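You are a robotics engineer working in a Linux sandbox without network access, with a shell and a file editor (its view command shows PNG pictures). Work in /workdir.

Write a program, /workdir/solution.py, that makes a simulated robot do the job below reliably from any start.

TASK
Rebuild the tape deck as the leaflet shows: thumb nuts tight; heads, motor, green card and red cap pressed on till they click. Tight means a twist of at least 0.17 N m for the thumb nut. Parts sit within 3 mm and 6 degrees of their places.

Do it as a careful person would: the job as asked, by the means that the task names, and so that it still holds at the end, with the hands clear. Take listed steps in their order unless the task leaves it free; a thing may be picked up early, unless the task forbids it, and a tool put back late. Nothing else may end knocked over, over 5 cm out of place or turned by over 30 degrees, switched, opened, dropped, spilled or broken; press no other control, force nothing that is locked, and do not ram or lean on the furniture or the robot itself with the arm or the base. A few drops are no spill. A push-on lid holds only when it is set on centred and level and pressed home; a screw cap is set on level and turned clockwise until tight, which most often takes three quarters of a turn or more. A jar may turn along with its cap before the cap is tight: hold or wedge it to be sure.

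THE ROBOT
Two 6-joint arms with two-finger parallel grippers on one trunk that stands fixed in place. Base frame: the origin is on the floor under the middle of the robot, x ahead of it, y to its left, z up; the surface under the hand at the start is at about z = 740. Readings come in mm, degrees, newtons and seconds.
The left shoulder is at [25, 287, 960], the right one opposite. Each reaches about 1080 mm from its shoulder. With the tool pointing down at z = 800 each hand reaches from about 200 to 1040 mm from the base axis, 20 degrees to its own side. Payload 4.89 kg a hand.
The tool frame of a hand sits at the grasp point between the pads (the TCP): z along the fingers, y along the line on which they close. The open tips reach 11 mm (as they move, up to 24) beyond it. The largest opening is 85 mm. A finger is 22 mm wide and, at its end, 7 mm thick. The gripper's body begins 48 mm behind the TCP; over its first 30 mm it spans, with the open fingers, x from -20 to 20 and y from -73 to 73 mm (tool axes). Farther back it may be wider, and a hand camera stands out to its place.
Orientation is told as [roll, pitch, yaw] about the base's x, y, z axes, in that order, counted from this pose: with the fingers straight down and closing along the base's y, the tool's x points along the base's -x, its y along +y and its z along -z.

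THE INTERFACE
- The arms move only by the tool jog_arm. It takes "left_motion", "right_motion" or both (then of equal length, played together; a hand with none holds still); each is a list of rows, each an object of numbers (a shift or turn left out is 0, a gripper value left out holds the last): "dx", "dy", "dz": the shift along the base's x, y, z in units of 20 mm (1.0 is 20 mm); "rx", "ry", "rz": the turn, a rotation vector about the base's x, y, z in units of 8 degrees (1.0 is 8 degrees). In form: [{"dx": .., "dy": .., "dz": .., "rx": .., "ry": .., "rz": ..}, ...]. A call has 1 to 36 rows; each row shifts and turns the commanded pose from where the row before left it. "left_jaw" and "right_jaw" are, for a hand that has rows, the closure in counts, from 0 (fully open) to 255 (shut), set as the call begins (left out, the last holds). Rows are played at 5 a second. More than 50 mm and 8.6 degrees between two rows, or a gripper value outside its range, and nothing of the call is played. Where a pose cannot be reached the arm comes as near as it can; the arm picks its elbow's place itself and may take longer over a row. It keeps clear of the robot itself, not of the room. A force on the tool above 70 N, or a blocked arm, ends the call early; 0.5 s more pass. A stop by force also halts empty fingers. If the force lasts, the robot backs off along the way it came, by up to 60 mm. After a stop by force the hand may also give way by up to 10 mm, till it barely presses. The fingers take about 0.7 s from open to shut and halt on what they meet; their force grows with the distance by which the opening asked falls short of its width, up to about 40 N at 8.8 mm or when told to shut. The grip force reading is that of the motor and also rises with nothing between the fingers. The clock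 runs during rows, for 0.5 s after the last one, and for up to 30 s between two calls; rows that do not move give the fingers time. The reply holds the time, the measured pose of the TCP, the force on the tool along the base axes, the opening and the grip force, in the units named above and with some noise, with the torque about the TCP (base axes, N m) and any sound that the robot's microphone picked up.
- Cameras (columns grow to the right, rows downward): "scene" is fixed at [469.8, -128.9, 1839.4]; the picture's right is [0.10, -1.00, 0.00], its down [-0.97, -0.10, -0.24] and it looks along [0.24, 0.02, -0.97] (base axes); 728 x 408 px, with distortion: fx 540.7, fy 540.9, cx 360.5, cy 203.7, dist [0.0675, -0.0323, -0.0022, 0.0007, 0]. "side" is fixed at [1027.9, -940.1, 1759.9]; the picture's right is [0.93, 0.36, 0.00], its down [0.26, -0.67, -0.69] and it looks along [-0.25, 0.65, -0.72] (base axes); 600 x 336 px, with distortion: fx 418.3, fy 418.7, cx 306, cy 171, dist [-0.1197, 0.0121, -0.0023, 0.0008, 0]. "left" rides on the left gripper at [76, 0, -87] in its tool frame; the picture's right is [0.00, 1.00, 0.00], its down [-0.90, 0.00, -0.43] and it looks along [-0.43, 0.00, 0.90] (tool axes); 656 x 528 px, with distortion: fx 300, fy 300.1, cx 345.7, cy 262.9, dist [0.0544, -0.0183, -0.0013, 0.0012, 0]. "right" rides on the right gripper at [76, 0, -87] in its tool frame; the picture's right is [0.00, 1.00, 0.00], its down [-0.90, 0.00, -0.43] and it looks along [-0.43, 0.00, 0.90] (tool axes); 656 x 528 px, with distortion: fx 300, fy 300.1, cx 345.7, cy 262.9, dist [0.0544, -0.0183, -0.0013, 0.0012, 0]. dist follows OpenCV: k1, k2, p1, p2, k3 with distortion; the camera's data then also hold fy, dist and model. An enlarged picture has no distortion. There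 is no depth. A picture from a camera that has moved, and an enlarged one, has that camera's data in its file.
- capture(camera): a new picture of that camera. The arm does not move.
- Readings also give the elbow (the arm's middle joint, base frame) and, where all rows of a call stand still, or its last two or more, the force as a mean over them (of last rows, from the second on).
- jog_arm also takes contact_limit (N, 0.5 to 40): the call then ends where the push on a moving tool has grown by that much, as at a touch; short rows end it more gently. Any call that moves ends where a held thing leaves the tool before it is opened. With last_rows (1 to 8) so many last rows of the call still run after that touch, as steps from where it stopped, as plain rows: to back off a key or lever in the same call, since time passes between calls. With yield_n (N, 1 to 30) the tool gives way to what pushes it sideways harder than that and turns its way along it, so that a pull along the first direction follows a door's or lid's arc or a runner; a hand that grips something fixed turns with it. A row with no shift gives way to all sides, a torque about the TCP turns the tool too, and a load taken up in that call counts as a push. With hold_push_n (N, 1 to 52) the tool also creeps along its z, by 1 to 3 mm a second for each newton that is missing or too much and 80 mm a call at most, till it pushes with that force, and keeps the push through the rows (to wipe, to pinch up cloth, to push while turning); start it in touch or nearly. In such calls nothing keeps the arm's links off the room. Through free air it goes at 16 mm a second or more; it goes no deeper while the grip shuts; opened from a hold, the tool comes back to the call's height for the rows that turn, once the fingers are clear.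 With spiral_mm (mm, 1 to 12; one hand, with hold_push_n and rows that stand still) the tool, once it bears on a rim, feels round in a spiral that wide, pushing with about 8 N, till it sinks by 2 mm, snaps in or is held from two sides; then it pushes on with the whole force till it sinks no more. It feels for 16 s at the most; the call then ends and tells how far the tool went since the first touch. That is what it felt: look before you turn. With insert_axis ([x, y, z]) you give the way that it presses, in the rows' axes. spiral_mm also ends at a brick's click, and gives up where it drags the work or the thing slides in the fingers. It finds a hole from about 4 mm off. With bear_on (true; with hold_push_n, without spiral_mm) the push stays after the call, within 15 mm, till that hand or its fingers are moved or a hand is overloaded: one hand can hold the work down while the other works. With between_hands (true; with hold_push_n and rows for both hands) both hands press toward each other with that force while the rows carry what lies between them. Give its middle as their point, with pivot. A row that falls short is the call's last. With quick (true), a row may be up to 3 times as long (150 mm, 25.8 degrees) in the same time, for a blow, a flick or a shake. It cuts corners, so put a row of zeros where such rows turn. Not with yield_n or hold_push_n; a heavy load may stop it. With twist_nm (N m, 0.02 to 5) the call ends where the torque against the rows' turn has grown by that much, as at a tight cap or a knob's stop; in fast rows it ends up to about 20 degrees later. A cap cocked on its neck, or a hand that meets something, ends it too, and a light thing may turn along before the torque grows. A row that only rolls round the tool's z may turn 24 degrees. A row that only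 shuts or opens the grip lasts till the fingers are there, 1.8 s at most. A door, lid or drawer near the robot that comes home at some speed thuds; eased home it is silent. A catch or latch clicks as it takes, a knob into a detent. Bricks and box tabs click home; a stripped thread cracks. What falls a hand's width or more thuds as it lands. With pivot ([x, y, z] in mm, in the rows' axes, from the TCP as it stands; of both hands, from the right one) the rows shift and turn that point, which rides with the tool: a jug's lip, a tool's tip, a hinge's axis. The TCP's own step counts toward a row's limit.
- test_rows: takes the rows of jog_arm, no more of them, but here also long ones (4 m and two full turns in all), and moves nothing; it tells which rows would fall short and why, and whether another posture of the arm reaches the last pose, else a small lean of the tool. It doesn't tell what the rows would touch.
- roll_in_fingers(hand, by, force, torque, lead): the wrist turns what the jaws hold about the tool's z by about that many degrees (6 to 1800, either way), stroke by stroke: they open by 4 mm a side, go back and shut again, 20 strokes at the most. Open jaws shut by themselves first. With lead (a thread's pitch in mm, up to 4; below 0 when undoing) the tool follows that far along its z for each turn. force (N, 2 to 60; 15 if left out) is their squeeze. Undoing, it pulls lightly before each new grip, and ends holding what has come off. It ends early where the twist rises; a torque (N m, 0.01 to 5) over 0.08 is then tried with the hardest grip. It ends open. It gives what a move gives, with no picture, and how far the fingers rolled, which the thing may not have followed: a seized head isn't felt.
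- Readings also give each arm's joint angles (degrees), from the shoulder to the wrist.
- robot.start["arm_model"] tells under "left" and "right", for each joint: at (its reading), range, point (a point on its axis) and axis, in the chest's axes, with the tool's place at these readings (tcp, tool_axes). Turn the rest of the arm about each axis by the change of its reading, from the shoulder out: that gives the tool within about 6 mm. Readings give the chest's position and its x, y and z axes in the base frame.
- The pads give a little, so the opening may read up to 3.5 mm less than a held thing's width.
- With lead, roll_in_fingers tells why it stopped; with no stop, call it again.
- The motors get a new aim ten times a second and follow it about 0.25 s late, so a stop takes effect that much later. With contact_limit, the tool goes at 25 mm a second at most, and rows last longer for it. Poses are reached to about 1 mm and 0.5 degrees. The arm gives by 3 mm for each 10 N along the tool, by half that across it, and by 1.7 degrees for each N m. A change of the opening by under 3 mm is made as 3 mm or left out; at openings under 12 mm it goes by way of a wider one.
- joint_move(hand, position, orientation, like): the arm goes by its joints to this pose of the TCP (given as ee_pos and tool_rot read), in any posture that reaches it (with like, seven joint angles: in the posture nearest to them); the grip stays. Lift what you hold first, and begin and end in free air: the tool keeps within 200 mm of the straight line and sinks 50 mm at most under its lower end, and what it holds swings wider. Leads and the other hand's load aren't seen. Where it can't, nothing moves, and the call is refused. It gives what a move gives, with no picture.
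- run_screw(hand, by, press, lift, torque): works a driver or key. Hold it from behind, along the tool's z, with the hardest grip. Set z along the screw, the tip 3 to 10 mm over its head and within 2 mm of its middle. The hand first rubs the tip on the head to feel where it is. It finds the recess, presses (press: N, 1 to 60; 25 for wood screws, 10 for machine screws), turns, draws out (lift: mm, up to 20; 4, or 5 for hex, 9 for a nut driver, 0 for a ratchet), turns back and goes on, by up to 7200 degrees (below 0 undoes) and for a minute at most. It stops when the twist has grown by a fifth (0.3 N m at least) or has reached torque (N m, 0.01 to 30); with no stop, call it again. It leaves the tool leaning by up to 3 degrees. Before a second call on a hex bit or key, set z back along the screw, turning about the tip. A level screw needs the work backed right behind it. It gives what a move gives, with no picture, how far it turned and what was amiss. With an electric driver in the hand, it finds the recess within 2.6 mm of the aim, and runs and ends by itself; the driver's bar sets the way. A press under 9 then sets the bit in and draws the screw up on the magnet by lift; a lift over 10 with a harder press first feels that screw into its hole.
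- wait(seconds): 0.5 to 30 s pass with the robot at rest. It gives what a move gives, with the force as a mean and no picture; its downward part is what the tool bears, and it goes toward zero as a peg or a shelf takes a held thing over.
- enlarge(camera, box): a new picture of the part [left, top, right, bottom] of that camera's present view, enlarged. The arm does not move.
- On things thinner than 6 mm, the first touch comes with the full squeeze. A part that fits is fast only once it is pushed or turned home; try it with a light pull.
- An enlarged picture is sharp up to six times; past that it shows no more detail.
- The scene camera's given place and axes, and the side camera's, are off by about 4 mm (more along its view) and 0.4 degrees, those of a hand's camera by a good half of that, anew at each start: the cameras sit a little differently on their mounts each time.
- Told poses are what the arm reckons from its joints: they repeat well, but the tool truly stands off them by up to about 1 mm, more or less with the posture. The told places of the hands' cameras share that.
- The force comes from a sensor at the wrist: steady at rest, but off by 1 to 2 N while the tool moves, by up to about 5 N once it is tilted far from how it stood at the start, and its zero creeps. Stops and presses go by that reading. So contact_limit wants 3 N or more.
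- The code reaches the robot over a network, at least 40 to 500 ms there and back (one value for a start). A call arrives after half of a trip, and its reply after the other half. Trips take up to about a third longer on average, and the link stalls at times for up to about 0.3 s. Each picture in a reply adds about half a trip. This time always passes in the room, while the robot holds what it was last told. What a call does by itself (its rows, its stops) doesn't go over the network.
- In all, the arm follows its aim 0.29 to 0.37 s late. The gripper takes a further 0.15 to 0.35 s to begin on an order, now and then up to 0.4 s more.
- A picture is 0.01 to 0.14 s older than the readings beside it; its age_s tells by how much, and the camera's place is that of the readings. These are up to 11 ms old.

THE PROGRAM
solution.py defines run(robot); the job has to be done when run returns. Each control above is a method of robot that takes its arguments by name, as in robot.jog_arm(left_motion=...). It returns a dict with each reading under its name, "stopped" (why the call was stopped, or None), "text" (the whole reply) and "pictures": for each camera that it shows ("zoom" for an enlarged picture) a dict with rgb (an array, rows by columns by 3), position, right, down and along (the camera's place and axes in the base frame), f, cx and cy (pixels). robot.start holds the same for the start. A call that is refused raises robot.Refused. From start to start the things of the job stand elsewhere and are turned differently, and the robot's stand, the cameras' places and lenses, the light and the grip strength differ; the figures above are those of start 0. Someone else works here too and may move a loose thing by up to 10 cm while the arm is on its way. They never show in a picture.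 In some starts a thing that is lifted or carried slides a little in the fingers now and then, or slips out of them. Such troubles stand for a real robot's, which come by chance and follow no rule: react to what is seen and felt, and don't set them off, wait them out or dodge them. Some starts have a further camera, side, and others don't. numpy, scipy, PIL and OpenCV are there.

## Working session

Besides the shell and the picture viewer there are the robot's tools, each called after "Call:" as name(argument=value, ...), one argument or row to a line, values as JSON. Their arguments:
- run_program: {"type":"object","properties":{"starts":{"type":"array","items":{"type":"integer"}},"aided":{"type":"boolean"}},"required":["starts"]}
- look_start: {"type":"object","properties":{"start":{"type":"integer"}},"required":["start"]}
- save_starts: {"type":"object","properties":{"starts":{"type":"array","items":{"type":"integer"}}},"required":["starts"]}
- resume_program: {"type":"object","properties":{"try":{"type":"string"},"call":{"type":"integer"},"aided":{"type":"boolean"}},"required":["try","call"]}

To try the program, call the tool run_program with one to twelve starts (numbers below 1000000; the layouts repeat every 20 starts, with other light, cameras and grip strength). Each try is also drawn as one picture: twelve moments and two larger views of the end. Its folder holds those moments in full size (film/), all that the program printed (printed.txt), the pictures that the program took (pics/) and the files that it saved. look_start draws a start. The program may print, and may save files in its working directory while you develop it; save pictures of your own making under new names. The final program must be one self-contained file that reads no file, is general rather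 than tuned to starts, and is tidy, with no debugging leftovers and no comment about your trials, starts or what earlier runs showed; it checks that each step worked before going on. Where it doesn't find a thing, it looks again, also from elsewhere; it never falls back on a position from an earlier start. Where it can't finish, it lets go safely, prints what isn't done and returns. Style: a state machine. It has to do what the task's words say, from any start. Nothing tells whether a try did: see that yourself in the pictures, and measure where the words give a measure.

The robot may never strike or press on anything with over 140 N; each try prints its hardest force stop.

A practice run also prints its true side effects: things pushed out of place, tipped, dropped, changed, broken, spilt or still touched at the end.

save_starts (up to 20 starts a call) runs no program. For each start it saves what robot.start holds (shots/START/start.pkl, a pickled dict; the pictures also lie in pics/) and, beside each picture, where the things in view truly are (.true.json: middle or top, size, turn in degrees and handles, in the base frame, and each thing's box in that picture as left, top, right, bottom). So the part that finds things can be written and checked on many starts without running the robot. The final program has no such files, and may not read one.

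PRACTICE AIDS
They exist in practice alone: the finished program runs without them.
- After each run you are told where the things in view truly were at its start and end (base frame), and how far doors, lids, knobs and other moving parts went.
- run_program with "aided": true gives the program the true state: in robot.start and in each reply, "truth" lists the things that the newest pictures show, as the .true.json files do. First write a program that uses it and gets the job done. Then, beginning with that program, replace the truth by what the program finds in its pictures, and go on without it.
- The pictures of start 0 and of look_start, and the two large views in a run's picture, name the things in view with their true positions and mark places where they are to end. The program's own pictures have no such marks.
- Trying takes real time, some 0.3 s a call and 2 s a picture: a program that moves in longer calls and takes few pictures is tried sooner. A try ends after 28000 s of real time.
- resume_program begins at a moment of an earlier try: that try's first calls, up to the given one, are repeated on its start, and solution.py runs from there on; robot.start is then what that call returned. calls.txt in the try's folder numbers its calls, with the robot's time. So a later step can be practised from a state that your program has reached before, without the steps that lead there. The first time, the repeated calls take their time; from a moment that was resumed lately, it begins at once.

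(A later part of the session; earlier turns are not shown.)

```bash
cd /workdir && cut -c1-260 runs/010_start28/log.txt | head -150
```

```text
== survey [dull drum half] call 0 t=0 real=0
  mount right [-2.89  2.63  4.94  0.22 -0.07 -0.04] deck [687.72  76.02 764.  ] -87.21 support [0.82 0.8  0.81 0.66 0.82]
     resid [ 0.03 -0.17 -0.27 -0.   -0.   -0.03]
     resid [ 0.02  0.16  0.02 -0.   -0.   -0.02]
     resid [-0.02 -0.06  0.08  0.    0.    0.04]
     resid [ 0.12  0.23 -0.13 -0.    0.   -0.02]
     resid [-0.06 -0.16 -0.01 -0.    0.    0.06]
  mount left [ 1.1  -0.32 -2.17 -0.33 -0.16 -0.11] deck [688.03  76.41 764.  ] -87.12 support [0.83 0.77 0.79 0.8  0.83]
     resid [ 0.01  0.02  0.12  0.   -0.    0.01]
     resid [-0.01 -0.06 -0.07 -0.   -0.   -0.01]
     resid [ 0.01 -0.05  0.02  0.    0.    0.  ]
     resid [ 0.01 -0.03 -0.1   0.    0.   -0.  ]
     resid [-0.1   0.12 -0.2   0.    0.    0.03]
   [('shiny dru', [884.0, -265.0], 0.94), ('guide rol', [835.0, 6.0], 0.89), ('dull drum', [835.0, 463.0], 0.96), ('motor_', [785.0, -374.0], 0.56), ('idler gea', [771.0, -121.0], 0.86), ('unknown', [715.0, 503.0], 0.11), ('thumb nut', [702.0, -217.0], 0.8), (
== find [dull drum half] call 53 t=105 real=70
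  #11 [('unknown', 0.11), ('dull drum', 0.95), ('erase hea_', 0.91)]
  #12 fit [835.08 462.52 740.  ] support [0.78]
== pick [dull drum half] call 57 t=118 real=78
  plan left 0.5 w23 (835,463,778 y150 l0) (722,108,808 y-12 l0) mounts
   gripped open 23.6 grip 37 F [-0.3, -0.3, 0.1] M [0.08, -0.09, -0.01] stop=None ["left joints allow a turn about the tool's z of: [310.0, -30.0]"]
   lifted open 23.6 grip 37 F [-1.1, -0.1, -1.6] M [0.04, -0.17, -0.01] stop=None ["left joints allow a turn about the tool's z of: [310.0, -30.0]"]
  #13 held [-0.54  0.04 38.52] change [-0.05  0.14  0.02 -0.    0.05  0.  ] support 0.93
== aim [dull drum half] call 73 t=143 real=91
  #14 held [-0.59  0.01 38.52] change [-0.05 -0.03  0.   -0.01 -0.29 -0.  ] support 0.92
  #15 deck change [ 0.22 -0.25  0.09  0.   -0.   -0.14] support 0.91
== lower [dull drum half] call 75 t=149 real=97
   entry off [-0.03  0.06 50.79 -0.12 -0.12 -0.18] open 23.6 grip 37 F [-0.7, 0.0, -1.4] M [0.01, -0.11, 0.0] stop=None ["left joints allow a turn about the tool's z of: [170.0, -170.0]"]
   lowered off [ 0.17 -0.14 45.99 -0.14 -0.21 -0.18] open 23.6 grip 37 F [-0.8, -0.1, -1.2] M [0.03, -0.12, 0.01] stop=stopped in row 4 (left hand): the force on the tool changed by as much as was asked; the commanded pose now lies on the row's line, as far al
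== release [dull drum half] call 82 t=159 real=105
  #16 fit [722.7  107.92 769.19] support [0.87, 0.72]
== find [shiny drum half] call 85 t=163 real=108
  #17 [('shiny dru', 0.93)]
  #18 fit [ 883.95 -264.2   740.  ] support [0.92]
== pick [shiny drum half] call 89 t=174 real=115
  plan right 0.0 w38 (884,-264,777 y-0 l0) (723,108,820 y33 l-0) mounts
   gripped open 38.0 grip 36 F [0.5, -0.3, 0.5] M [0.06, 0.07, 0.02] stop=None ["right joints allow a turn about the tool's z of: [170.0, -170.0]"]
   lifted open 38.0 grip 36 F [0.6, -0.3, -0.9] M [0.05, 0.08, 0.0] stop=None ["right joints allow a turn about the tool's z of: [170.0, -170.0]"]
  #19 held [-0.07  0.44 37.27] change [-0.02  0.74  0.07 -0.01  0.76  0.  ] support 0.88
== aim [shiny drum half] call 95 t=186 real=123
  #20 held [-0.03  0.69 37.32] change [ 0.04  0.25  0.04  0.01  0.23 -0.  ] support 0.84
  #21 deck change [-0.56  0.37  0.07 -0.   -0.    0.1 ] support 0.93
== lower [shiny drum half] call 97 t=190 real=128
   entry off [ 0.15 -0.44 37.03  0.31 -0.29  0.27] open 38.0 grip 36 F [0.6, -0.4, -0.4] M [0.06, 0.09, 0.02] stop=None ["right joints allow a turn about the tool's z of: [170.0, -170.0]"]
   lowered off [ 0.05  0.06  0.63 -0.24  0.19 -0.24] open 38.0 grip 36 F [0.4, -0.8, 0.9] M [0.12, 0.05, 0.02] stop=stopped in row 15 (right hand): the force on the tool changed by as much as was asked; the commanded pose now lies on the row's line, as far alo
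== release [shiny drum half] call 104 t=203 real=142
  #22 fit [722.15 108.28 783.26] support [0.8, 0.74]
== find [thumb nut] call 107 t=207 real=145
  #23 [('pinch rol', 0.93), ('guide rol', 0.91), ('thumb nut', 0.93)]
  #24 fit [ 535.07 -104.2   740.  ] support [0.95]
== pick [thumb nut] call 110 t=210 real=148
  plan right 0.0 w25 (535,-104,766 y30 l-0) (722,108,832 y33 l-0) mounts
   gripped open 23.9 grip 36 F [0.4, -0.5, 0.6] M [0.08, 0.08, 0.0] stop=None ["right joints allow a turn about the tool's z of: [180.0, -160.0]"]
   lifted open 23.9 grip 36 F [0.8, -0.3, -0.5] M [0.05, 0.12, -0.01] stop=None ["right joints allow a turn about the tool's z of: [180.0, -160.0]"]
  #25 held [-0.59  0.69 26.2 ] change [-0.32  0.14 -0.    0.   -0.02  0.  ] support 0.94
== aim [thumb nut] call 126 t=235 real=162
  #26 held [-1.03  0.67 26.2 ] change [-0.44 -0.02  0.    0.    0.12 -0.  ] support 0.88
  #27 deck change [ 0.07  0.12  0.07 -0.   -0.   -0.  ] support 0.96
== lower [thumb nut] call 128 t=239 real=166
   entry off [ 0.92 -0.36 14.27  0.19 -0.12 -0.13] open 23.9 grip 36 F [0.6, -0.1, 0.1] M [0.02, 0.09, 0.0] stop=None ["right joints allow a turn about the tool's z of: [170.0, -170.0]"]
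   lowered off [-0.18  0.54  6.17  0.19 -0.12 -0.13] open 23.9 grip 37 F [0.6, -0.4, 0.9] M [0.07, 0.08, -0.01] stop=stopped in row 5 (right hand): the force on the tool changed by as much as was asked; the commanded pose now lies on the row's line, as far alo
== screw [thumb nut] call 135 t=250 real=176
   rolled off [   0.42    0.54    3.17    0.06    0.67 -150.03] open 35.7 grip 0 F [0.7, -0.5, 0.4] M [0.06, 0.09, 0.0] stop=None ['fingers rolled: 1050.0', 'strokes: 7']
   rolled off [   0.22    1.14    0.17   -0.12    0.47 -149.93] open 35.7 grip 0 F [0.7, -0.3, 0.3] M [0.06, 0.09, 0.0] stop=None ['fingers rolled: 900.0', 'strokes: 6']
   rolled off [  0.52   1.24  -0.53   0.43   0.52 -17.03] open 35.7 grip 0 F [0.7, -0.2, 0.3] M [0.04, 0.11, -0.01] stop=the twist at the wrist rose to the torque asked for ['fingers rolled: 201.0', 'strokes: 4', 'stopped: the twist at the wrist rose to the to
== release [thumb nut] call 138 t=411 real=352
  #28 fit [722.22 108.4  806.33] support [0.71, 0.41]
== find [pinch roller] call 141 t=415 real=354
  #29 [('thumb nut', 0.8), ('pinch rol', 0.94), ('guide rol', 1.0)]
  #30 fit [ 588.74 -142.62  740.  ] support [0.97]
== pick [pinch roller] call 144 t=418 real=358
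  plan right 0.1 w17 (589,-143,769 y15 l-0) (711,12,797 y3 l0) mounts
   gripped open 16.7 grip 37 F [0.5, -0.3, 0.9] M [0.06, 0.1, 0.01] stop=None ["right joints allow a turn about the tool's z of: [170.0, -170.0]"]
   lifted open 16.7 grip 37 F [0.4, -1.0, 0.4] M [0.15, 0.06, -0.01] stop=None ["right joints allow a turn about the tool's z of: [170.0, -170.0]"]
  #31 held [-0.49  0.77 29.23] change [-0.16  1.85  0.03  0.01 -0.45  0.  ] support 0.95
== aim [pinch roller] call 155 t=437 real=367
  #32 held [-0.57  0.74 29.25] change [-0.08 -0.03  0.02  0.01 -0.35  0.  ] support 0.93
  #33 deck change [-0.16  0.92  0.02 -0.   -0.    0.13] support 0.84
== lower [pinch roller] call 157 t=440 real=369
   entry off [ 0.75  0.45 32.53 -0.14  0.39  0.17] open 16.7 grip 37 F [0.3, -0.2, 1.0] M [0.03, 0.04, -0.02] stop=None ["right joints allow a turn about the tool's z of: [150.0, -190.0]"]
   lowered off [-0.05  0.35  0.53 -0.11 -0.11  0.17] open 16.7 grip 37 F [0.6, -0.7, 0.8] M [0.07, 0.05, -0.01] stop=stopped in row 13 (right hand): the force on the tool changed by as much as was asked; the commanded pose now lies on the row's line, as far al
== release [pinch roller] call 164 t=452 real=380
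  #34 fit [710.82  12.65 767.73] support [0.93, 0.69]
== find [guide roller] call 167 t=456 real=383
  #35 [('guide rol', 0.92)]
  #36 fit [835.65   7.26 740.  ] support [0.98]
== pick [guide roller] call 170 t=459 real=386
  plan right 1.1 w13 (836,7,769 y15 l-0) (701,162,799 y78 l-0) mounts
   gripped open 12.9 grip 37 F [0.5, -0.1, 1.4] M [0.02, 0.07, -0.01] stop=None ["right joints allow a turn about the tool's z of: [170.0, -180.0]"]
   lifted open 12.9 grip 37 F [0.3, -0.4, 0.1] M [0.07, 0.05, -0.01] stop=None ["right joints allow a turn about the tool's z of: [170.0, -180.0]"]
  #37 held [ 0.2   0.91 29.22] change [ 0.33  1.04  0.02 -0.   -0.4  -0.  ] support 0.94
== aim [guide roller] call 179 t=474 real=394
  #38 held [-0.06  0.82 29.22] change [-0.26 -0.09  0.   -0.   -0.23 -0.  ] support 0.94
  #39 deck change [-0.22 -0.7   0.05  0.   -0.    0.05] support 0.95
== lower [guide roller] call 181 t=478 real=398
   entry off [ 0.14  0.07 26.27 -0.34  0.18  0.04] open 12.9 grip 37 F [0.2, -0.3, 0.7] M [0.04, 0.04, 0.0] stop=None ["right joints allow a turn about the tool's z of: [220.0, -130.0]"]
   lowered off [ 0.14 -0.03 -0.43  0.27  0.15 -0.46] open 12.9 grip 37 F [-0.9, -1.2, 4.7] M [0.04, 0.04, 0.0] stop=None ["right joints allow a turn about the tool's z of: [220.0, -130.0]"]
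== release [guide roller] call 188 t=490 real=407
  #40 fit [700.85 161.65 769.31] support [0.96, 0.81]
== find [guide roller] call 191 t=494 real=411
  #41 [('guide rol', 0.95)]
  #42 fit [ 555.9  -167.18  740.  ] support [0.99]
== pick [guide roller] call 194 t=498 real=414
  plan right 0.3 w13 (556,-167,769 y75 l-0) (707,54,799 y48 l-0) mounts
   gripped open 12.9 grip 37 F [0.6, -0.7, 0.4] M [0.11, 0.09, -0.01] stop=None ["right joints allow a turn about the tool's z of: [230.0, -110.0]"]
   lifted open 12.9 grip 37 F [0.6, -0.2, 0.2] M [0.05, 0.09, -0.04] stop=None ["right joints allow a turn about the tool's z of: [230.0, -110.0]"]
  #43 held [ 1.    0.93 28.93] change [ 0.58  1.48  0.02  0.   -0.36  0.  ] support 0.94
== aim [guide roller] call 206 t=518 real=424
  #44 held [ 1.03  0.96 28.94] change [ 0.03  0.03  0.01  0.   -0.32  0.  ] support 0.90
  #45 deck change [-0.24 -0.05  0.01 -0.   -0.   -0.06] support 0.88
== lower [guide roller] call 208 t=521 real=427
   entry off [ 0.26 -0.06 26.28 -0.17  0.14  0.09] open 12.9 grip 37 F [0.3, -0.3, 0.6] M [0.05, 0.04, 0.0] stop=None ["right joints allow a turn about the tool's z of: [190.0, -150.0]"]
   lowered off [ 0.06  0.64 -0.22 -0.07 -0.35  0.09] open 12.9 grip 37 F [0.6, -0.9, 0.9] M [0.12, 0.09, 0.0] stop=stopped in row 11 (right hand): the force on the tool changed by as much as was asked; the commanded pose now lies on the row's line, as far alon
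== release [guide roller] call 215 t=534 real=437
  #46 fit [706.29  53.76 769.29] support [0.77, 0.62]
== find [audio head] call 218 t=537 real=441
  #47 [('bridge ba', 0.91), ('thumb nut', 0.57), ('small gea', 0.94), ('unknown', 0.28), ('erase hea_', 0.87), ('pinch rol_', 0.49), ('pinch rol_', 0.61), ('red cap', 0.99), ('large cam', 0.86), ('audio hea_', 0.86), ('unknown', 0.29)]
  #48 fit [498.76 149.24 747.85] support [0.91]
== pick [audio head] call 221 t=546 real=458
  plan right 6.1 w22 (482,130,766 y50 l-45) (543,-75,766 y-0 l45) aside
   gripped open 22.0 grip 37 F [-1.5, 1.5, -0.7] M [-0.02, -0.22, -0.19] stop=None ["right joints allow a turn about the tool's z of: [180.0, -160.0]"]
   lifted open 22.0 grip 36 F [-1.2, 1.7, -1.7] M [-0.05, -0.21, -0.2] stop=None ["right joints allow a turn about the tool's z of: [180.0, -160.0]"]
  #49 held [-5.38  0.45 30.46] change [-0.49  1.23  0.02  0.01  0.15  0.03] support 0.99
== set_aside [audio head] call 230 t=567 real=467
   put open 22.0 grip 37 F [2.3, 0.5, -2.4] M [-0.04, 0.49, -0.02] stop=stopped in row 6 (right hand): the force on the tool changed by as much as was asked; the commanded pose now lies on the row's line, as far along as the tool got ["right joints allow a tur
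== find [audio head] call 235 t=581 real=477
  #50 [('unknown', 0.0), ('audio hea', 0.83)]
  #51 fit [525.22 -74.03 740.  ] support [0.93]
== pick [audio head] call 238 t=583 real=480
  plan right 2.2 w22 (525,-74,773 y0 l-0) (743,46,798 y3 l0) mounts
   gripped open 22.0 grip 37 F [0.5, -0.2, 0.9] M [0.05, 0.07, 0.0] stop=None ["right joints allow a turn about the tool's z of: [150.0, -190.0]"]
   lifted open 22.0 grip 37 F [0.6, -0.4, 0.3] M [0.06, 0.08, -0.03] stop=None ["right joints allow a turn about the tool's z of: [150.0, -190.0]"]
  #52 held [-0.33  1.08 32.93] change [-0.16  0.88  0.03  0.02 -0.05 -0.04] support 0.72
== aim [audio head] call 254 t=609 real=491
  #53 held [-0.18  1.11 32.94] change [ 0.15  0.03  0.01  0.01  0.06 -0.03] support 0.79
  #54 deck change [ 0.54  0.67  0.04 -0.   -0.   -0.05] support 0.97
== lower [audio head] call 256 t=612 real=494
   entry off [ 0.2   0.51 10.84 -0.02 -0.1  -0.23] open 22.0 grip 37 F [0.5, -0.4, 0.4] M [0.07, 0.09, -0.01] stop=None ["right joints allow a turn about the tool's z of: [150.0, -190.0]"]
   lowered off [ 0.6   0.81  7.24 -0.02 -0.1  -0.23] open 22.0 grip 36 F [0.4, -0.6, 1.1] M [0.0, 0.14, 0.0] stop=stopped in row 4 (right hand): the force on the tool changed by as much as was asked; the commanded pose now lies on the row's line, as far along 
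== press [audio head] call 263 t=623 real=511
   pushed off [ 0.4   0.81  6.84  0.17 -0.09 -0.13] open 22.0 grip 37 F [-1.6, 0.3, 9.8] M [0.06, 0.19, 0.0] stop=None ["right joints allow a turn about the tool's z of: [150.0, -190.0]"]
   pushed off [ 0.3   0.81  6.74  0.18 -0.19 -0.13] open 22.0 grip 37 F [-4.7, -1.1, 20.9] M [-0.02, 0.32, 0.03] stop=None ["right joints allow a turn about the tool's z of: [150.0, -190.0]"]
   pushed off [ 0.3   0.81  6.74  0.18 -0.19 -0.13] open 22.0 grip 37 F [-7.0, -2.7, 30.3] M [-0.09, 0.41, 0.05] stop=None ["right joints allow a turn about the tool's z of: [150.0, -190.0]"]
== release [audio head] call 266 t=631 real=525
  #55 fit [743.29  46.3  765.42] support [0.37, 0.72]
== find [erase head] call 269 t=635 real=530
  #56 [('unknown', 0.28), ('thumb nut', 0.79), ('small gea', 0.71), ('erase hea_', 0.97), ('unknown', 0.24)]
  #57 fit [702.43 359.29 746.85] support [0.97]
== pick [erase head] call 273 t=649 real=542
  plan left 5.4 w16 (685,341,766 y46 l-45) (644,350,766 y-0 l45) aside
   gripped open 16.0 grip 37 F [0.2, 1.8, -1.1] M [-0.11, -0.09, -0.12] stop=None ["left joints allow a turn about the tool's z of: [220.0, -130.0]"]
```

View /workdir/runs/010_start28/film.png

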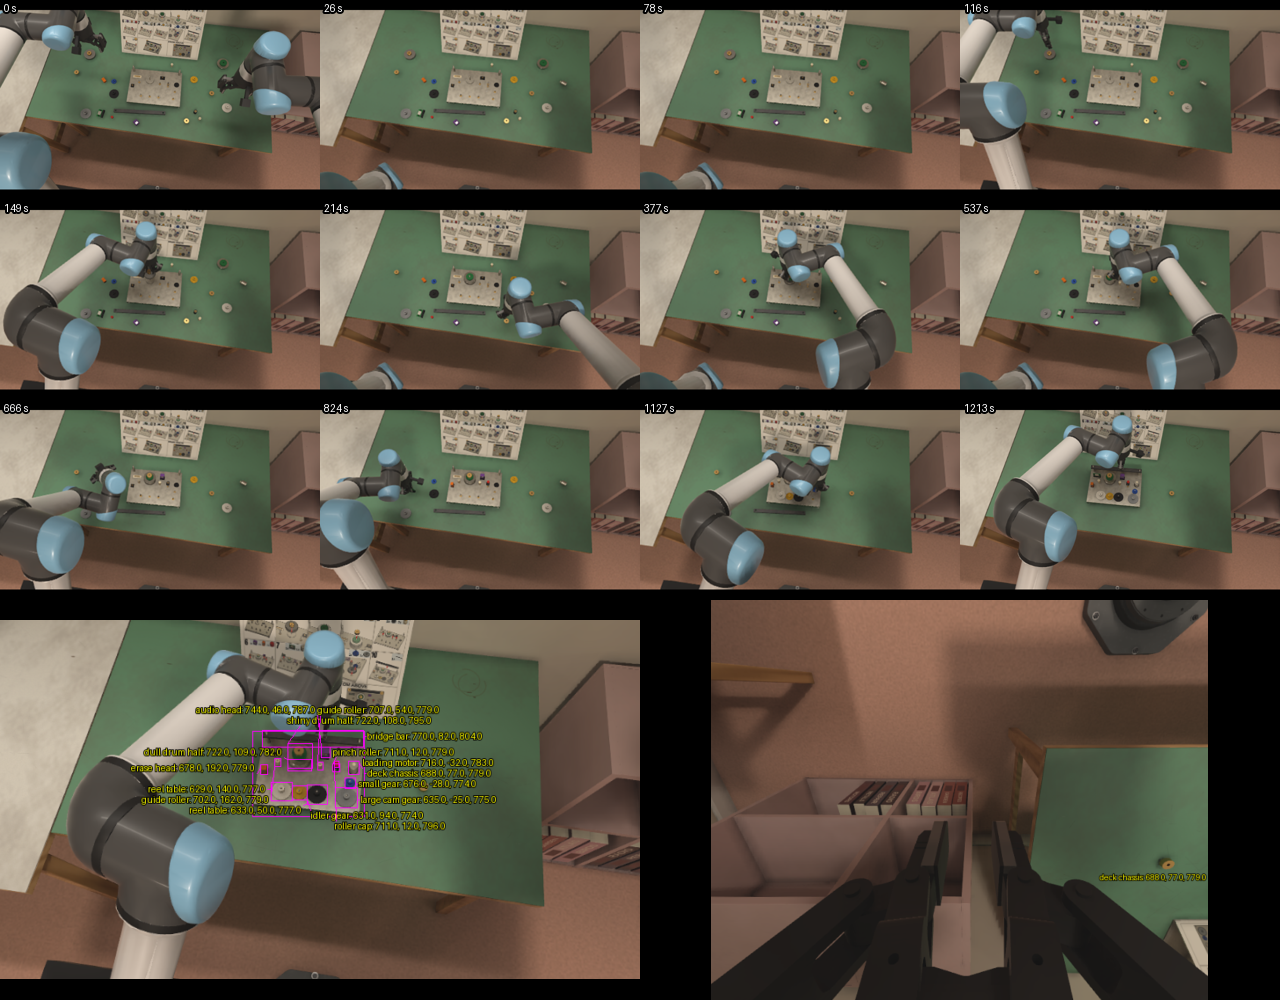

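```bash
cd /workdir && sed -e 's/\["[a-z]* joints allow[^]]*\]"\]//' -e 's/stopped in row \([0-9]*\) ([a-z]* hand): the force on the tool changed.*/TOUCH\1/' runs/010_start28/log.txt | tail -n +151 | grep -vE '^== (aim|lower|pick|release|set_aside|press)|lifted' | cut -c1-200; grep -A1 'rolled off' runs/010_start28/log.txt | tail -2 | cut -c150-
```

```text
  #58 held [-5.69  0.01 31.31] change [-0.42  0.1   0.01  0.    0.15 -0.  ] support 0.98
   put open 16.0 grip 36 F [-0.4, -1.2, 0.8] M [0.08, -0.07, -0.09] stop=TOUCH6
== find [erase head] call 286 t=679 real=560
  #59 [('small gea', 0.74), ('erase hea', 0.97), ('black ree', 0.7)]
  #60 fit [626.31 350.32 740.  ] support [0.95]
  plan left 0.3 w16 (626,350,773 y0 l-0) (678,193,799 y-87 l0) mounts
   gripped open 16.0 grip 37 F [-0.3, 0.1, 0.1] M [-0.02, -0.04, 0.01] stop=None 
  #61 held [-0.16 -0.17 33.31] change [-0.35 -0.12  0.01  0.   -0.2   0.01] support 0.79
  #62 held [-0.2  -0.21 33.31] change [-0.03 -0.04 -0.    0.    0.09 -0.01] support 0.74
  #63 deck change [-0.15 -0.46  0.04  0.   -0.    0.03] support 0.82
   entry off [-0.14  0.46 12.19  0.2  -0.19 -0.02] open 16.0 grip 37 F [-0.6, 0.4, 0.0] M [-0.06, -0.1, 0.01] stop=None 
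   lowered off [ 0.26  0.46  6.29 -0.31 -0.02 -0.02] open 16.0 grip 37 F [-0.1, -0.1, 1.8] M [-0.05, -0.08, 0.01] stop=TOUCH5
   pushed off [ 0.16  0.36  6.29 -0.2  -0.21 -0.02] open 16.0 grip 37 F [-0.5, 0.8, 9.5] M [0.0, -0.09, 0.01] stop=None 
   pushed off [-0.04  0.06  0.89 -0.31 -0.02 -0.02] open 16.0 grip 37 F [-4.4, 0.8, 13.3] M [0.0, 0.04, 0.0] stop=None ["left joints allow a turn about the tool's z of: [90.0, -250.0]", 'heard: snap']
   pushed off [-0.04 -0.14  0.19 -0.21 -0.01 -0.02] open 16.0 grip 36 F [-8.3, -1.1, 29.1] M [0.13, 0.15, 0.02] stop=None 
  #64 fit [677.61 192.71 765.5 ] support [0.9, 0.5]
== find [red cap] call 311 t=721 real=612
  #65 [('large cam', 0.86), ('black ree', 0.7), ('red cap', 0.97), ('green car_', 0.67)]
  #66 fit [501.88 263.29 740.  ] support [1.0]
  plan left 2.2 w13 (502,263,765 y-45 l-0) (711,12,816 y-27 l0) mounts
   gripped open 12.9 grip 36 F [-0.8, 0.4, 0.6] M [-0.05, -0.13, 0.01] stop=None 
  #67 held [ 0.38 -0.07 25.31] change [ 0.36  0.46  0.01  0.   -0.1  -0.  ] support 0.80
  #68 held [ 0.46 -0.04 25.33] change [ 0.08  0.03  0.01  0.   -0.08 -0.  ] support 0.95
  #69 deck change [-0.05 -1.02  0.03 -0.   -0.   -0.18] support 0.89
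   entry off [-0.02  0.6  10.49  0.09 -0.25 -0.33] open 12.9 grip 37 F [-0.8, 0.5, -0.1] M [-0.07, -0.12, 0.0] stop=None 
   lowered off [0.18 0.6  1.29 0.01 0.24 0.27] open 12.9 grip 37 F [-1.3, 0.6, 1.0] M [-0.03, -0.17, 0.01] stop=TOUCH6
   pushed off [ 0.28  0.6   1.09 -0.04  0.15  0.17] open 12.9 grip 37 F [-4.0, 1.9, 10.1] M [-0.01, -0.12, 0.01] stop=None 
   pushed off [-0.02  1.   -0.01  0.05  0.1   0.27] open 12.9 grip 37 F [-6.8, 3.3, 20.2] M [0.07, -0.01, 0.02] stop=None ["left joints allow a turn about the tool's z of: [170.0, -180.0]", 'heard: sn
   pushed off [ 0.38  1.   -1.51  0.    0.02  0.27] open 12.9 grip 37 F [-9.3, 4.7, 29.8] M [0.09, 0.08, 0.02] stop=None 
  #70 fit [710.84  11.14 790.39] support [0.52, 0.29]
== find [green card] call 343 t=774 real=669
  #71 [('large cam', 0.86), ('black ree', 0.7), ('green car_', 0.69)]
  #72 fit [510.44 307.9  746.58] support [0.83]
  plan left 6.5 w40 (513,334,764 y83 l50) (606,400,765 y-0 l-45) aside
   gripped open 39.5 grip 37 F [-1.0, -0.6, 1.2] M [0.09, -0.13, 0.15] stop=None 
  #73 held [ 4.19 -0.   31.37] change [-0.13  0.24  0.05  0.   -0.03  0.01] support 0.81
   put open 39.5 grip 37 F [-0.2, 1.6, -0.7] M [-0.16, -0.2, -0.17] stop=TOUCH6
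== find [green card] call 357 t=809 real=694
  #74 [('green car', 0.72)]
  #75 fit [624.9  400.11 740.  ] support [0.92]
  plan left 2.5 w8 (625,400,780 y90 l-0) (733,176,806 y-87 l0) mounts
   gripped open 8.0 grip 36 F [-0.5, 0.1, 0.2] M [-0.03, -0.09, 0.03] stop=None 
  #76 held [-0.39  0.06 40.5 ] change [-0.18 -0.21  0.    0.   -0.1  -0.26] support 0.88
  #77 held [-0.44  0.03 40.5 ] change [-0.05 -0.03  0.    0.01 -0.05  0.03] support 0.84
  #78 deck change [-0.27  1.12 -0.02 -0.    0.    0.16] support 0.87
   entry off [ 0.03  0.14 10.    0.25 -0.08  0.12] open 8.0 grip 37 F [-0.6, 0.3, 0.3] M [-0.06, -0.08, 0.01] stop=None 
   lowered off [ 0.33  0.24  5.7   0.15 -0.08  0.12] open 8.0 grip 37 F [-0.7, 0.7, 0.9] M [-0.16, -0.07, -0.01] stop=TOUCH4
   pushed off [ 0.43  0.24  5.6   0.15 -0.08  0.02] open 8.0 grip 37 F [-3.3, 2.0, 11.1] M [-0.2, 0.08, -0.04] stop=None 
   pushed off [ 0.13 -0.26  3.3   0.25 -0.08  0.12] open 8.0 grip 37 F [-5.7, 2.4, 19.0] M [-0.08, 0.17, 0.0] stop=None 
   pushed off [ 0.03 -0.16  0.2   0.26 -0.27  0.12] open 8.0 grip 37 F [-9.1, 2.9, 29.3] M [-0.04, 0.08, 0.0] stop=None ["left joints allow a turn about the tool's z of: [90.0, -250.0]", 'heard: snap'
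  #79 fit [732.65 177.52 765.5 ] support [0.91, 0.76]
== find [motor] call 379 t=852 real=742
  #80 [('motor_', 0.87)]
  #81 fit [ 776.1  -387.42  752.1 ] support [0.7]
  plan right 5.9 w24 (788,-362,765 y65 l45) (737,-300,768 y-0 l-45) aside
   gripped open 24.3 grip 36 F [1.7, -1.1, 0.9] M [0.2, 0.08, -0.25] stop=None 
  #82 held [11.19  0.75 29.42] change [ 0.66  0.67  0.01 -0.    0.09  0.01] support 0.71
   put open 24.3 grip 37 F [-1.9, 0.1, 2.2] M [0.0, -0.07, 0.02] stop=TOUCH6
== find [motor] call 397 t=904 real=778
  #83 [('motor', 0.76), ('thumb nut', 0.95)]
  #84 fit [ 749.76 -299.45  740.  ] support [0.86]
  plan right 0.1 w24 (750,-299,773 y-0 l-0) (715,-32,798 y48 l-0) mounts
   gripped open 24.3 grip 37 F [0.4, -0.3, 1.3] M [0.08, 0.07, -0.02] stop=None 
  #85 held [-0.11  0.71 32.53] change [-0.23  0.31  0.03  0.02 -0.34  0.  ] support 0.79
  #86 held [-0.17  0.58 32.54] change [-0.07 -0.13  0.02  0.04 -0.27  0.  ] support 0.92
  #87 deck change [ 0.02 -0.24 -0.04  0.   -0.    0.05] support 0.80
   entry off [ 0.13 -0.4  10.74 -0.45 -0.21 -0.01] open 24.3 grip 36 F [0.3, -0.7, 0.9] M [0.13, 0.05, -0.04] stop=None 
   lowered off [-0.27  0.5   1.74  0.04 -0.12  0.09] open 24.3 grip 37 F [0.5, -0.4, 2.0] M [0.09, 0.07, -0.02] stop=TOUCH5
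   pushed off [-0.17  0.5   1.54  0.12 -0.19  0.09] open 24.3 grip 37 F [-1.6, -1.6, 9.5] M [0.11, 0.12, -0.02] stop=None 
   pushed off [-0.17  0.5   1.44  0.05 -0.26 -0.01] open 24.3 grip 37 F [-4.5, -2.8, 19.4] M [0.01, 0.19, -0.02] stop=None 
   pushed off [-0.17  0.6   0.04  0.12 -0.33 -0.01] open 24.3 grip 37 F [-7.4, -4.2, 29.8] M [0.01, 0.19, -0.02] stop=None ["right joints allow a turn about the tool's z of: [200.0, -140.0]", 'heard: 
  #88 fit [715.28 -31.87 765.42] support [0.91, 0.69]
== find [black reel table] call 428 t=954 real=821
  #89 [('small gea', 0.73), ('black ree', 0.59)]
  #90 fit [626.23 283.03 740.  ] support [0.28]
  plan left 0.0 w17 (626,283,770 y-0 l-0) (633,50,796 y-27 l0) mounts
   gripped open 15.2 grip 36 F [-0.8, 0.1, -0.3] M [-0.04, -0.11, 0.02] stop=None 
  #91 held [ 0.62  0.75 29.59] change [ 0.36  0.52 -0.01 -0.    0.01  0.  ] support 0.32
  #92 held [ 1.55  0.41 29.59] change [ 0.92 -0.34 -0.    0.   -0.02 -0.  ] support 0.29
  #93 deck change [ 0.16 -0.02 -0.03  0.   -0.    0.04] support 0.71
   entry off [-0.3   0.21 26.7  -0.05  0.13  0.04] open 15.2 grip 37 F [-1.4, -0.1, 0.3] M [0.0, -0.2, 0.02] stop=None 
   lowered off [-0.3   0.41 22.2  -0.    0.22  0.04] open 15.2 grip 37 F [-0.6, 0.2, 0.8] M [0.02, -0.03, 0.02] stop=TOUCH4
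  #94 fit [633.1   49.96 765.91] support [0.33, 0.65]
== find [idler gear] call 455 t=1002 real=853
  #95 [('idler gea', 0.66), ('thumb nut', 0.94)]
  #96 fit [ 770.26 -120.09  740.  ] support [0.61]
  plan right 0.2 w14 (770,-120,770 y30 l-0) (631,95,796 y78 l-0) mounts
   gripped open 14.1 grip 37 F [0.1, 0.1, 3.0] M [0.01, 0.04, -0.02] stop=None 
  #97 held [ 0.84 -0.47 29.79] change [ 0.65 -0.02 -0.01 -0.   -0.14  0.  ] support 0.51
  #98 held [ 0.96 -0.31 29.79] change [ 0.12  0.16 -0.01  0.01 -0.01  0.  ] support 0.48
  #99 deck change [-0.26  0.29 -0.03 -0.   -0.   -0.16] support 0.98
   entry off [ 0.8  -0.57 22.42  0.2   0.26  0.19] open 14.1 grip 37 F [0.4, -0.2, 1.2] M [0.05, 0.05, -0.03] stop=None 
   lowered off [ 0.6  -0.47 16.52 -0.01  0.2   0.19] open 14.1 grip 37 F [0.1, -1.6, 1.2] M [0.06, 0.07, -0.02] stop=TOUCH5
  #100 fit [630.49  95.19 765.9 ] support [0.53, 0.81]
== find [white reel table] call 481 t=1048 real=885
  #101 [('thumb nut', 0.98), ('white ree', 0.72)]
  #102 fit [ 635.93 -298.72  740.  ] support [0.61]
  plan right 0.3 w17 (636,-299,770 y75 l-0) (628,140,796 y33 l-0) mounts
   gripped open 15.2 grip 37 F [0.4, -0.1, 0.9] M [0.04, 0.06, -0.01] stop=None 
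  #103 held [ 0.04  0.6  30.21] change [-0.18  0.13  0.01  0.    0.04  0.  ] support 0.43
  #104 held [ 0.76  1.29 30.2 ] change [ 0.73  0.69 -0.01 -0.    0.01 -0.  ] support 0.51
  #105 deck change [-0.47 -0.09 -0.02 -0.   -0.   -0.06] support 0.70
   entry off [-0.48 -0.14 27.12  0.14 -0.21 -0.34] open 15.2 grip 37 F [0.3, -0.2, 0.9] M [0.06, 0.04, -0.02] stop=None 
   lowered off [-0.78  0.26  0.32  0.14 -0.21  0.26] open 15.2 grip 37 F [0.0, -0.1, 1.5] M [0.06, 0.03, -0.01] stop=TOUCH12
  #106 fit [627.79 140.04 765.88] support [0.39, 0.5]
== find [small gear] call 507 t=1091 real=921
  #107 [('small gea', 0.66)]
  #108 fit [696.39 298.43 740.  ] support [0.61]
  plan left 2.0 w13 (696,298,770 y-0 l-0) (675,-28,796 y-27 l0) mounts
   gripped open 12.9 grip 37 F [0.2, 0.2, 1.2] M [-0.04, 0.03, 0.01] stop=None 
  #109 held [ 0.28  0.14 29.5 ] change [ 0.17 -0.04  0.    0.   -0.06  0.  ] support 0.55
  #110 held [ 0.31  0.1  29.51] change [ 0.04 -0.04  0.    0.   -0.09  0.  ] support 0.51
  #111 deck change [ 1.36 -0.04 -0.01  0.   -0.    0.08] support 0.91
   entry off [-0.63  0.15 22.76  0.2  -0.04  0.12] open 12.9 grip 37 F [-0.9, 0.3, -0.3] M [-0.06, -0.13, 0.01] stop=None 
   lowered off [-0.13  0.25  0.26 -0.29 -0.12 -0.38] open 12.9 grip 37 F [-1.6, 0.2, 1.9] M [-0.03, -0.12, 0.02] stop=TOUCH10
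  #112 fit [676.06 -27.92 765.83] support [0.52, 0.62]
== find [large cam gear] call 529 t=1134 real=955
  #113 [('large cam', 0.81)]
  #114 fit [501.17 397.48 740.  ] support [0.59]
  plan left 0.2 w16 (501,397,770 y-30 l-0) (635,-24,796 y-27 l0) mounts
   gripped open 16.0 grip 37 F [-0.2, 0.5, 0.5] M [-0.08, -0.02, 0.01] stop=None 
  #115 held [ 0.15  0.33 30.  ] change [ 0.16 -0.8   0.   -0.   -0.1  -0.  ] support 0.50
  #116 held [ 0.26 -0.06 30.01] change [ 0.11 -0.4   0.01  0.   -0.05  0.  ] support 0.49
  #117 deck change [-0.22  0.16 -0.01  0.   -0.    0.08] support 0.70
   entry off [-0.22  0.7  22.26  0.25  0.04  0.03] open 16.0 grip 37 F [0.0, -0.3, 0.8] M [0.03, -0.01, 0.0] stop=None 
   lowered off [-0.02 -0.3   0.26 -0.25 -0.04  0.03] open 16.0 grip 37 F [0.0, 0.3, 1.1] M [-0.05, 0.03, 0.01] stop=TOUCH10
  #118 fit [634.89 -23.81 765.82] support [0.47, 0.55]
== find [bridge bar] call 555 t=1177 real=988
  #119 [('unknown', 0.0), ('bridge ba', 0.83), ('unknown', 0.14), ('unknown', 0.13)]
  #120 fit [549.23 133.12 740.  ] support [0.77]
  plan left 0.8 w18 (552,108,765 y95 l0) (771,56,824 y93 l-0) mounts
   gripped open 17.9 grip 37 F [-0.5, 0.2, 0.8] M [-0.05, -0.06, 0.01] stop=None 
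  #121 held [-25.13  -0.14  24.86] change [-0.21  0.03 -0.04 -0.    0.73 -0.04] support 0.93
  #122 held [-25.12  -0.11  24.86] change [ 0.02  0.02 -0.    0.   -0.43  0.11] support 0.90
  #123 deck change [ 0.48  0.22 -0.18  0.   -0.    0.05] support 0.85
   entry off [ 0.44 -0.65 22.82  0.08  0.41  0.2 ] open 17.9 grip 37 F [-0.6, 0.5, -0.4] M [-0.12, -0.08, 0.01] stop=None 
   lowered off [ 0.24 -0.05  1.22 -0.1  -0.1   0.1 ] open 17.9 grip 37 F [0.1, 0.7, 1.0] M [-0.16, 0.03, 0.01] stop=TOUCH10
  #124 fit [770.16  81.47 799.05] support [0.91, 0.37]
== find [thumb nut] call 576 t=1212 real=1014
Traceback (most recent call last):
  File "/workdir/devrun.py", line 82, in main
    body(job) if body else job.run()
                           ~~~~~~~^^
  File "/workdir/sol.py", line 1145, in run
    state = state()
  File "/workdir/sol.py", line 1215, in find
    plan = Planner(self.scene, self.arms, thing, self.step).plan()
  File "/workdir/sol.py", line 1114, in plan
    raise Trouble(f"no hand can take the {self.thing.kind.name} where it lies")
sol.Trouble: no hand can take the thumb nut where it lies

to the torque asked for ['fingers rolled: 201.0', 'strokes: 4', 'stopped: the twist at the wrist rose to the torque asked for']
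```

```bash
cd /workdir && ls && wc -l src/*.py devrun.py
```

```text
__pycache__
build.sh
dbg.py
devlib.py
devrun.py
fitch.py
fitch2.py
fitch3.py
fitp.py
geo.py
mont.py
pics
runs
shots
sol.py
solution.py
src
start0
tmp
  170 src/10_base.py
  128 src/20_things.py
  250 src/30_vision.py
  222 src/40_scene.py
  146 src/50_arm.py
  199 src/60_plan.py
  210 src/70_job.py
   84 devrun.py
 1409 total
```

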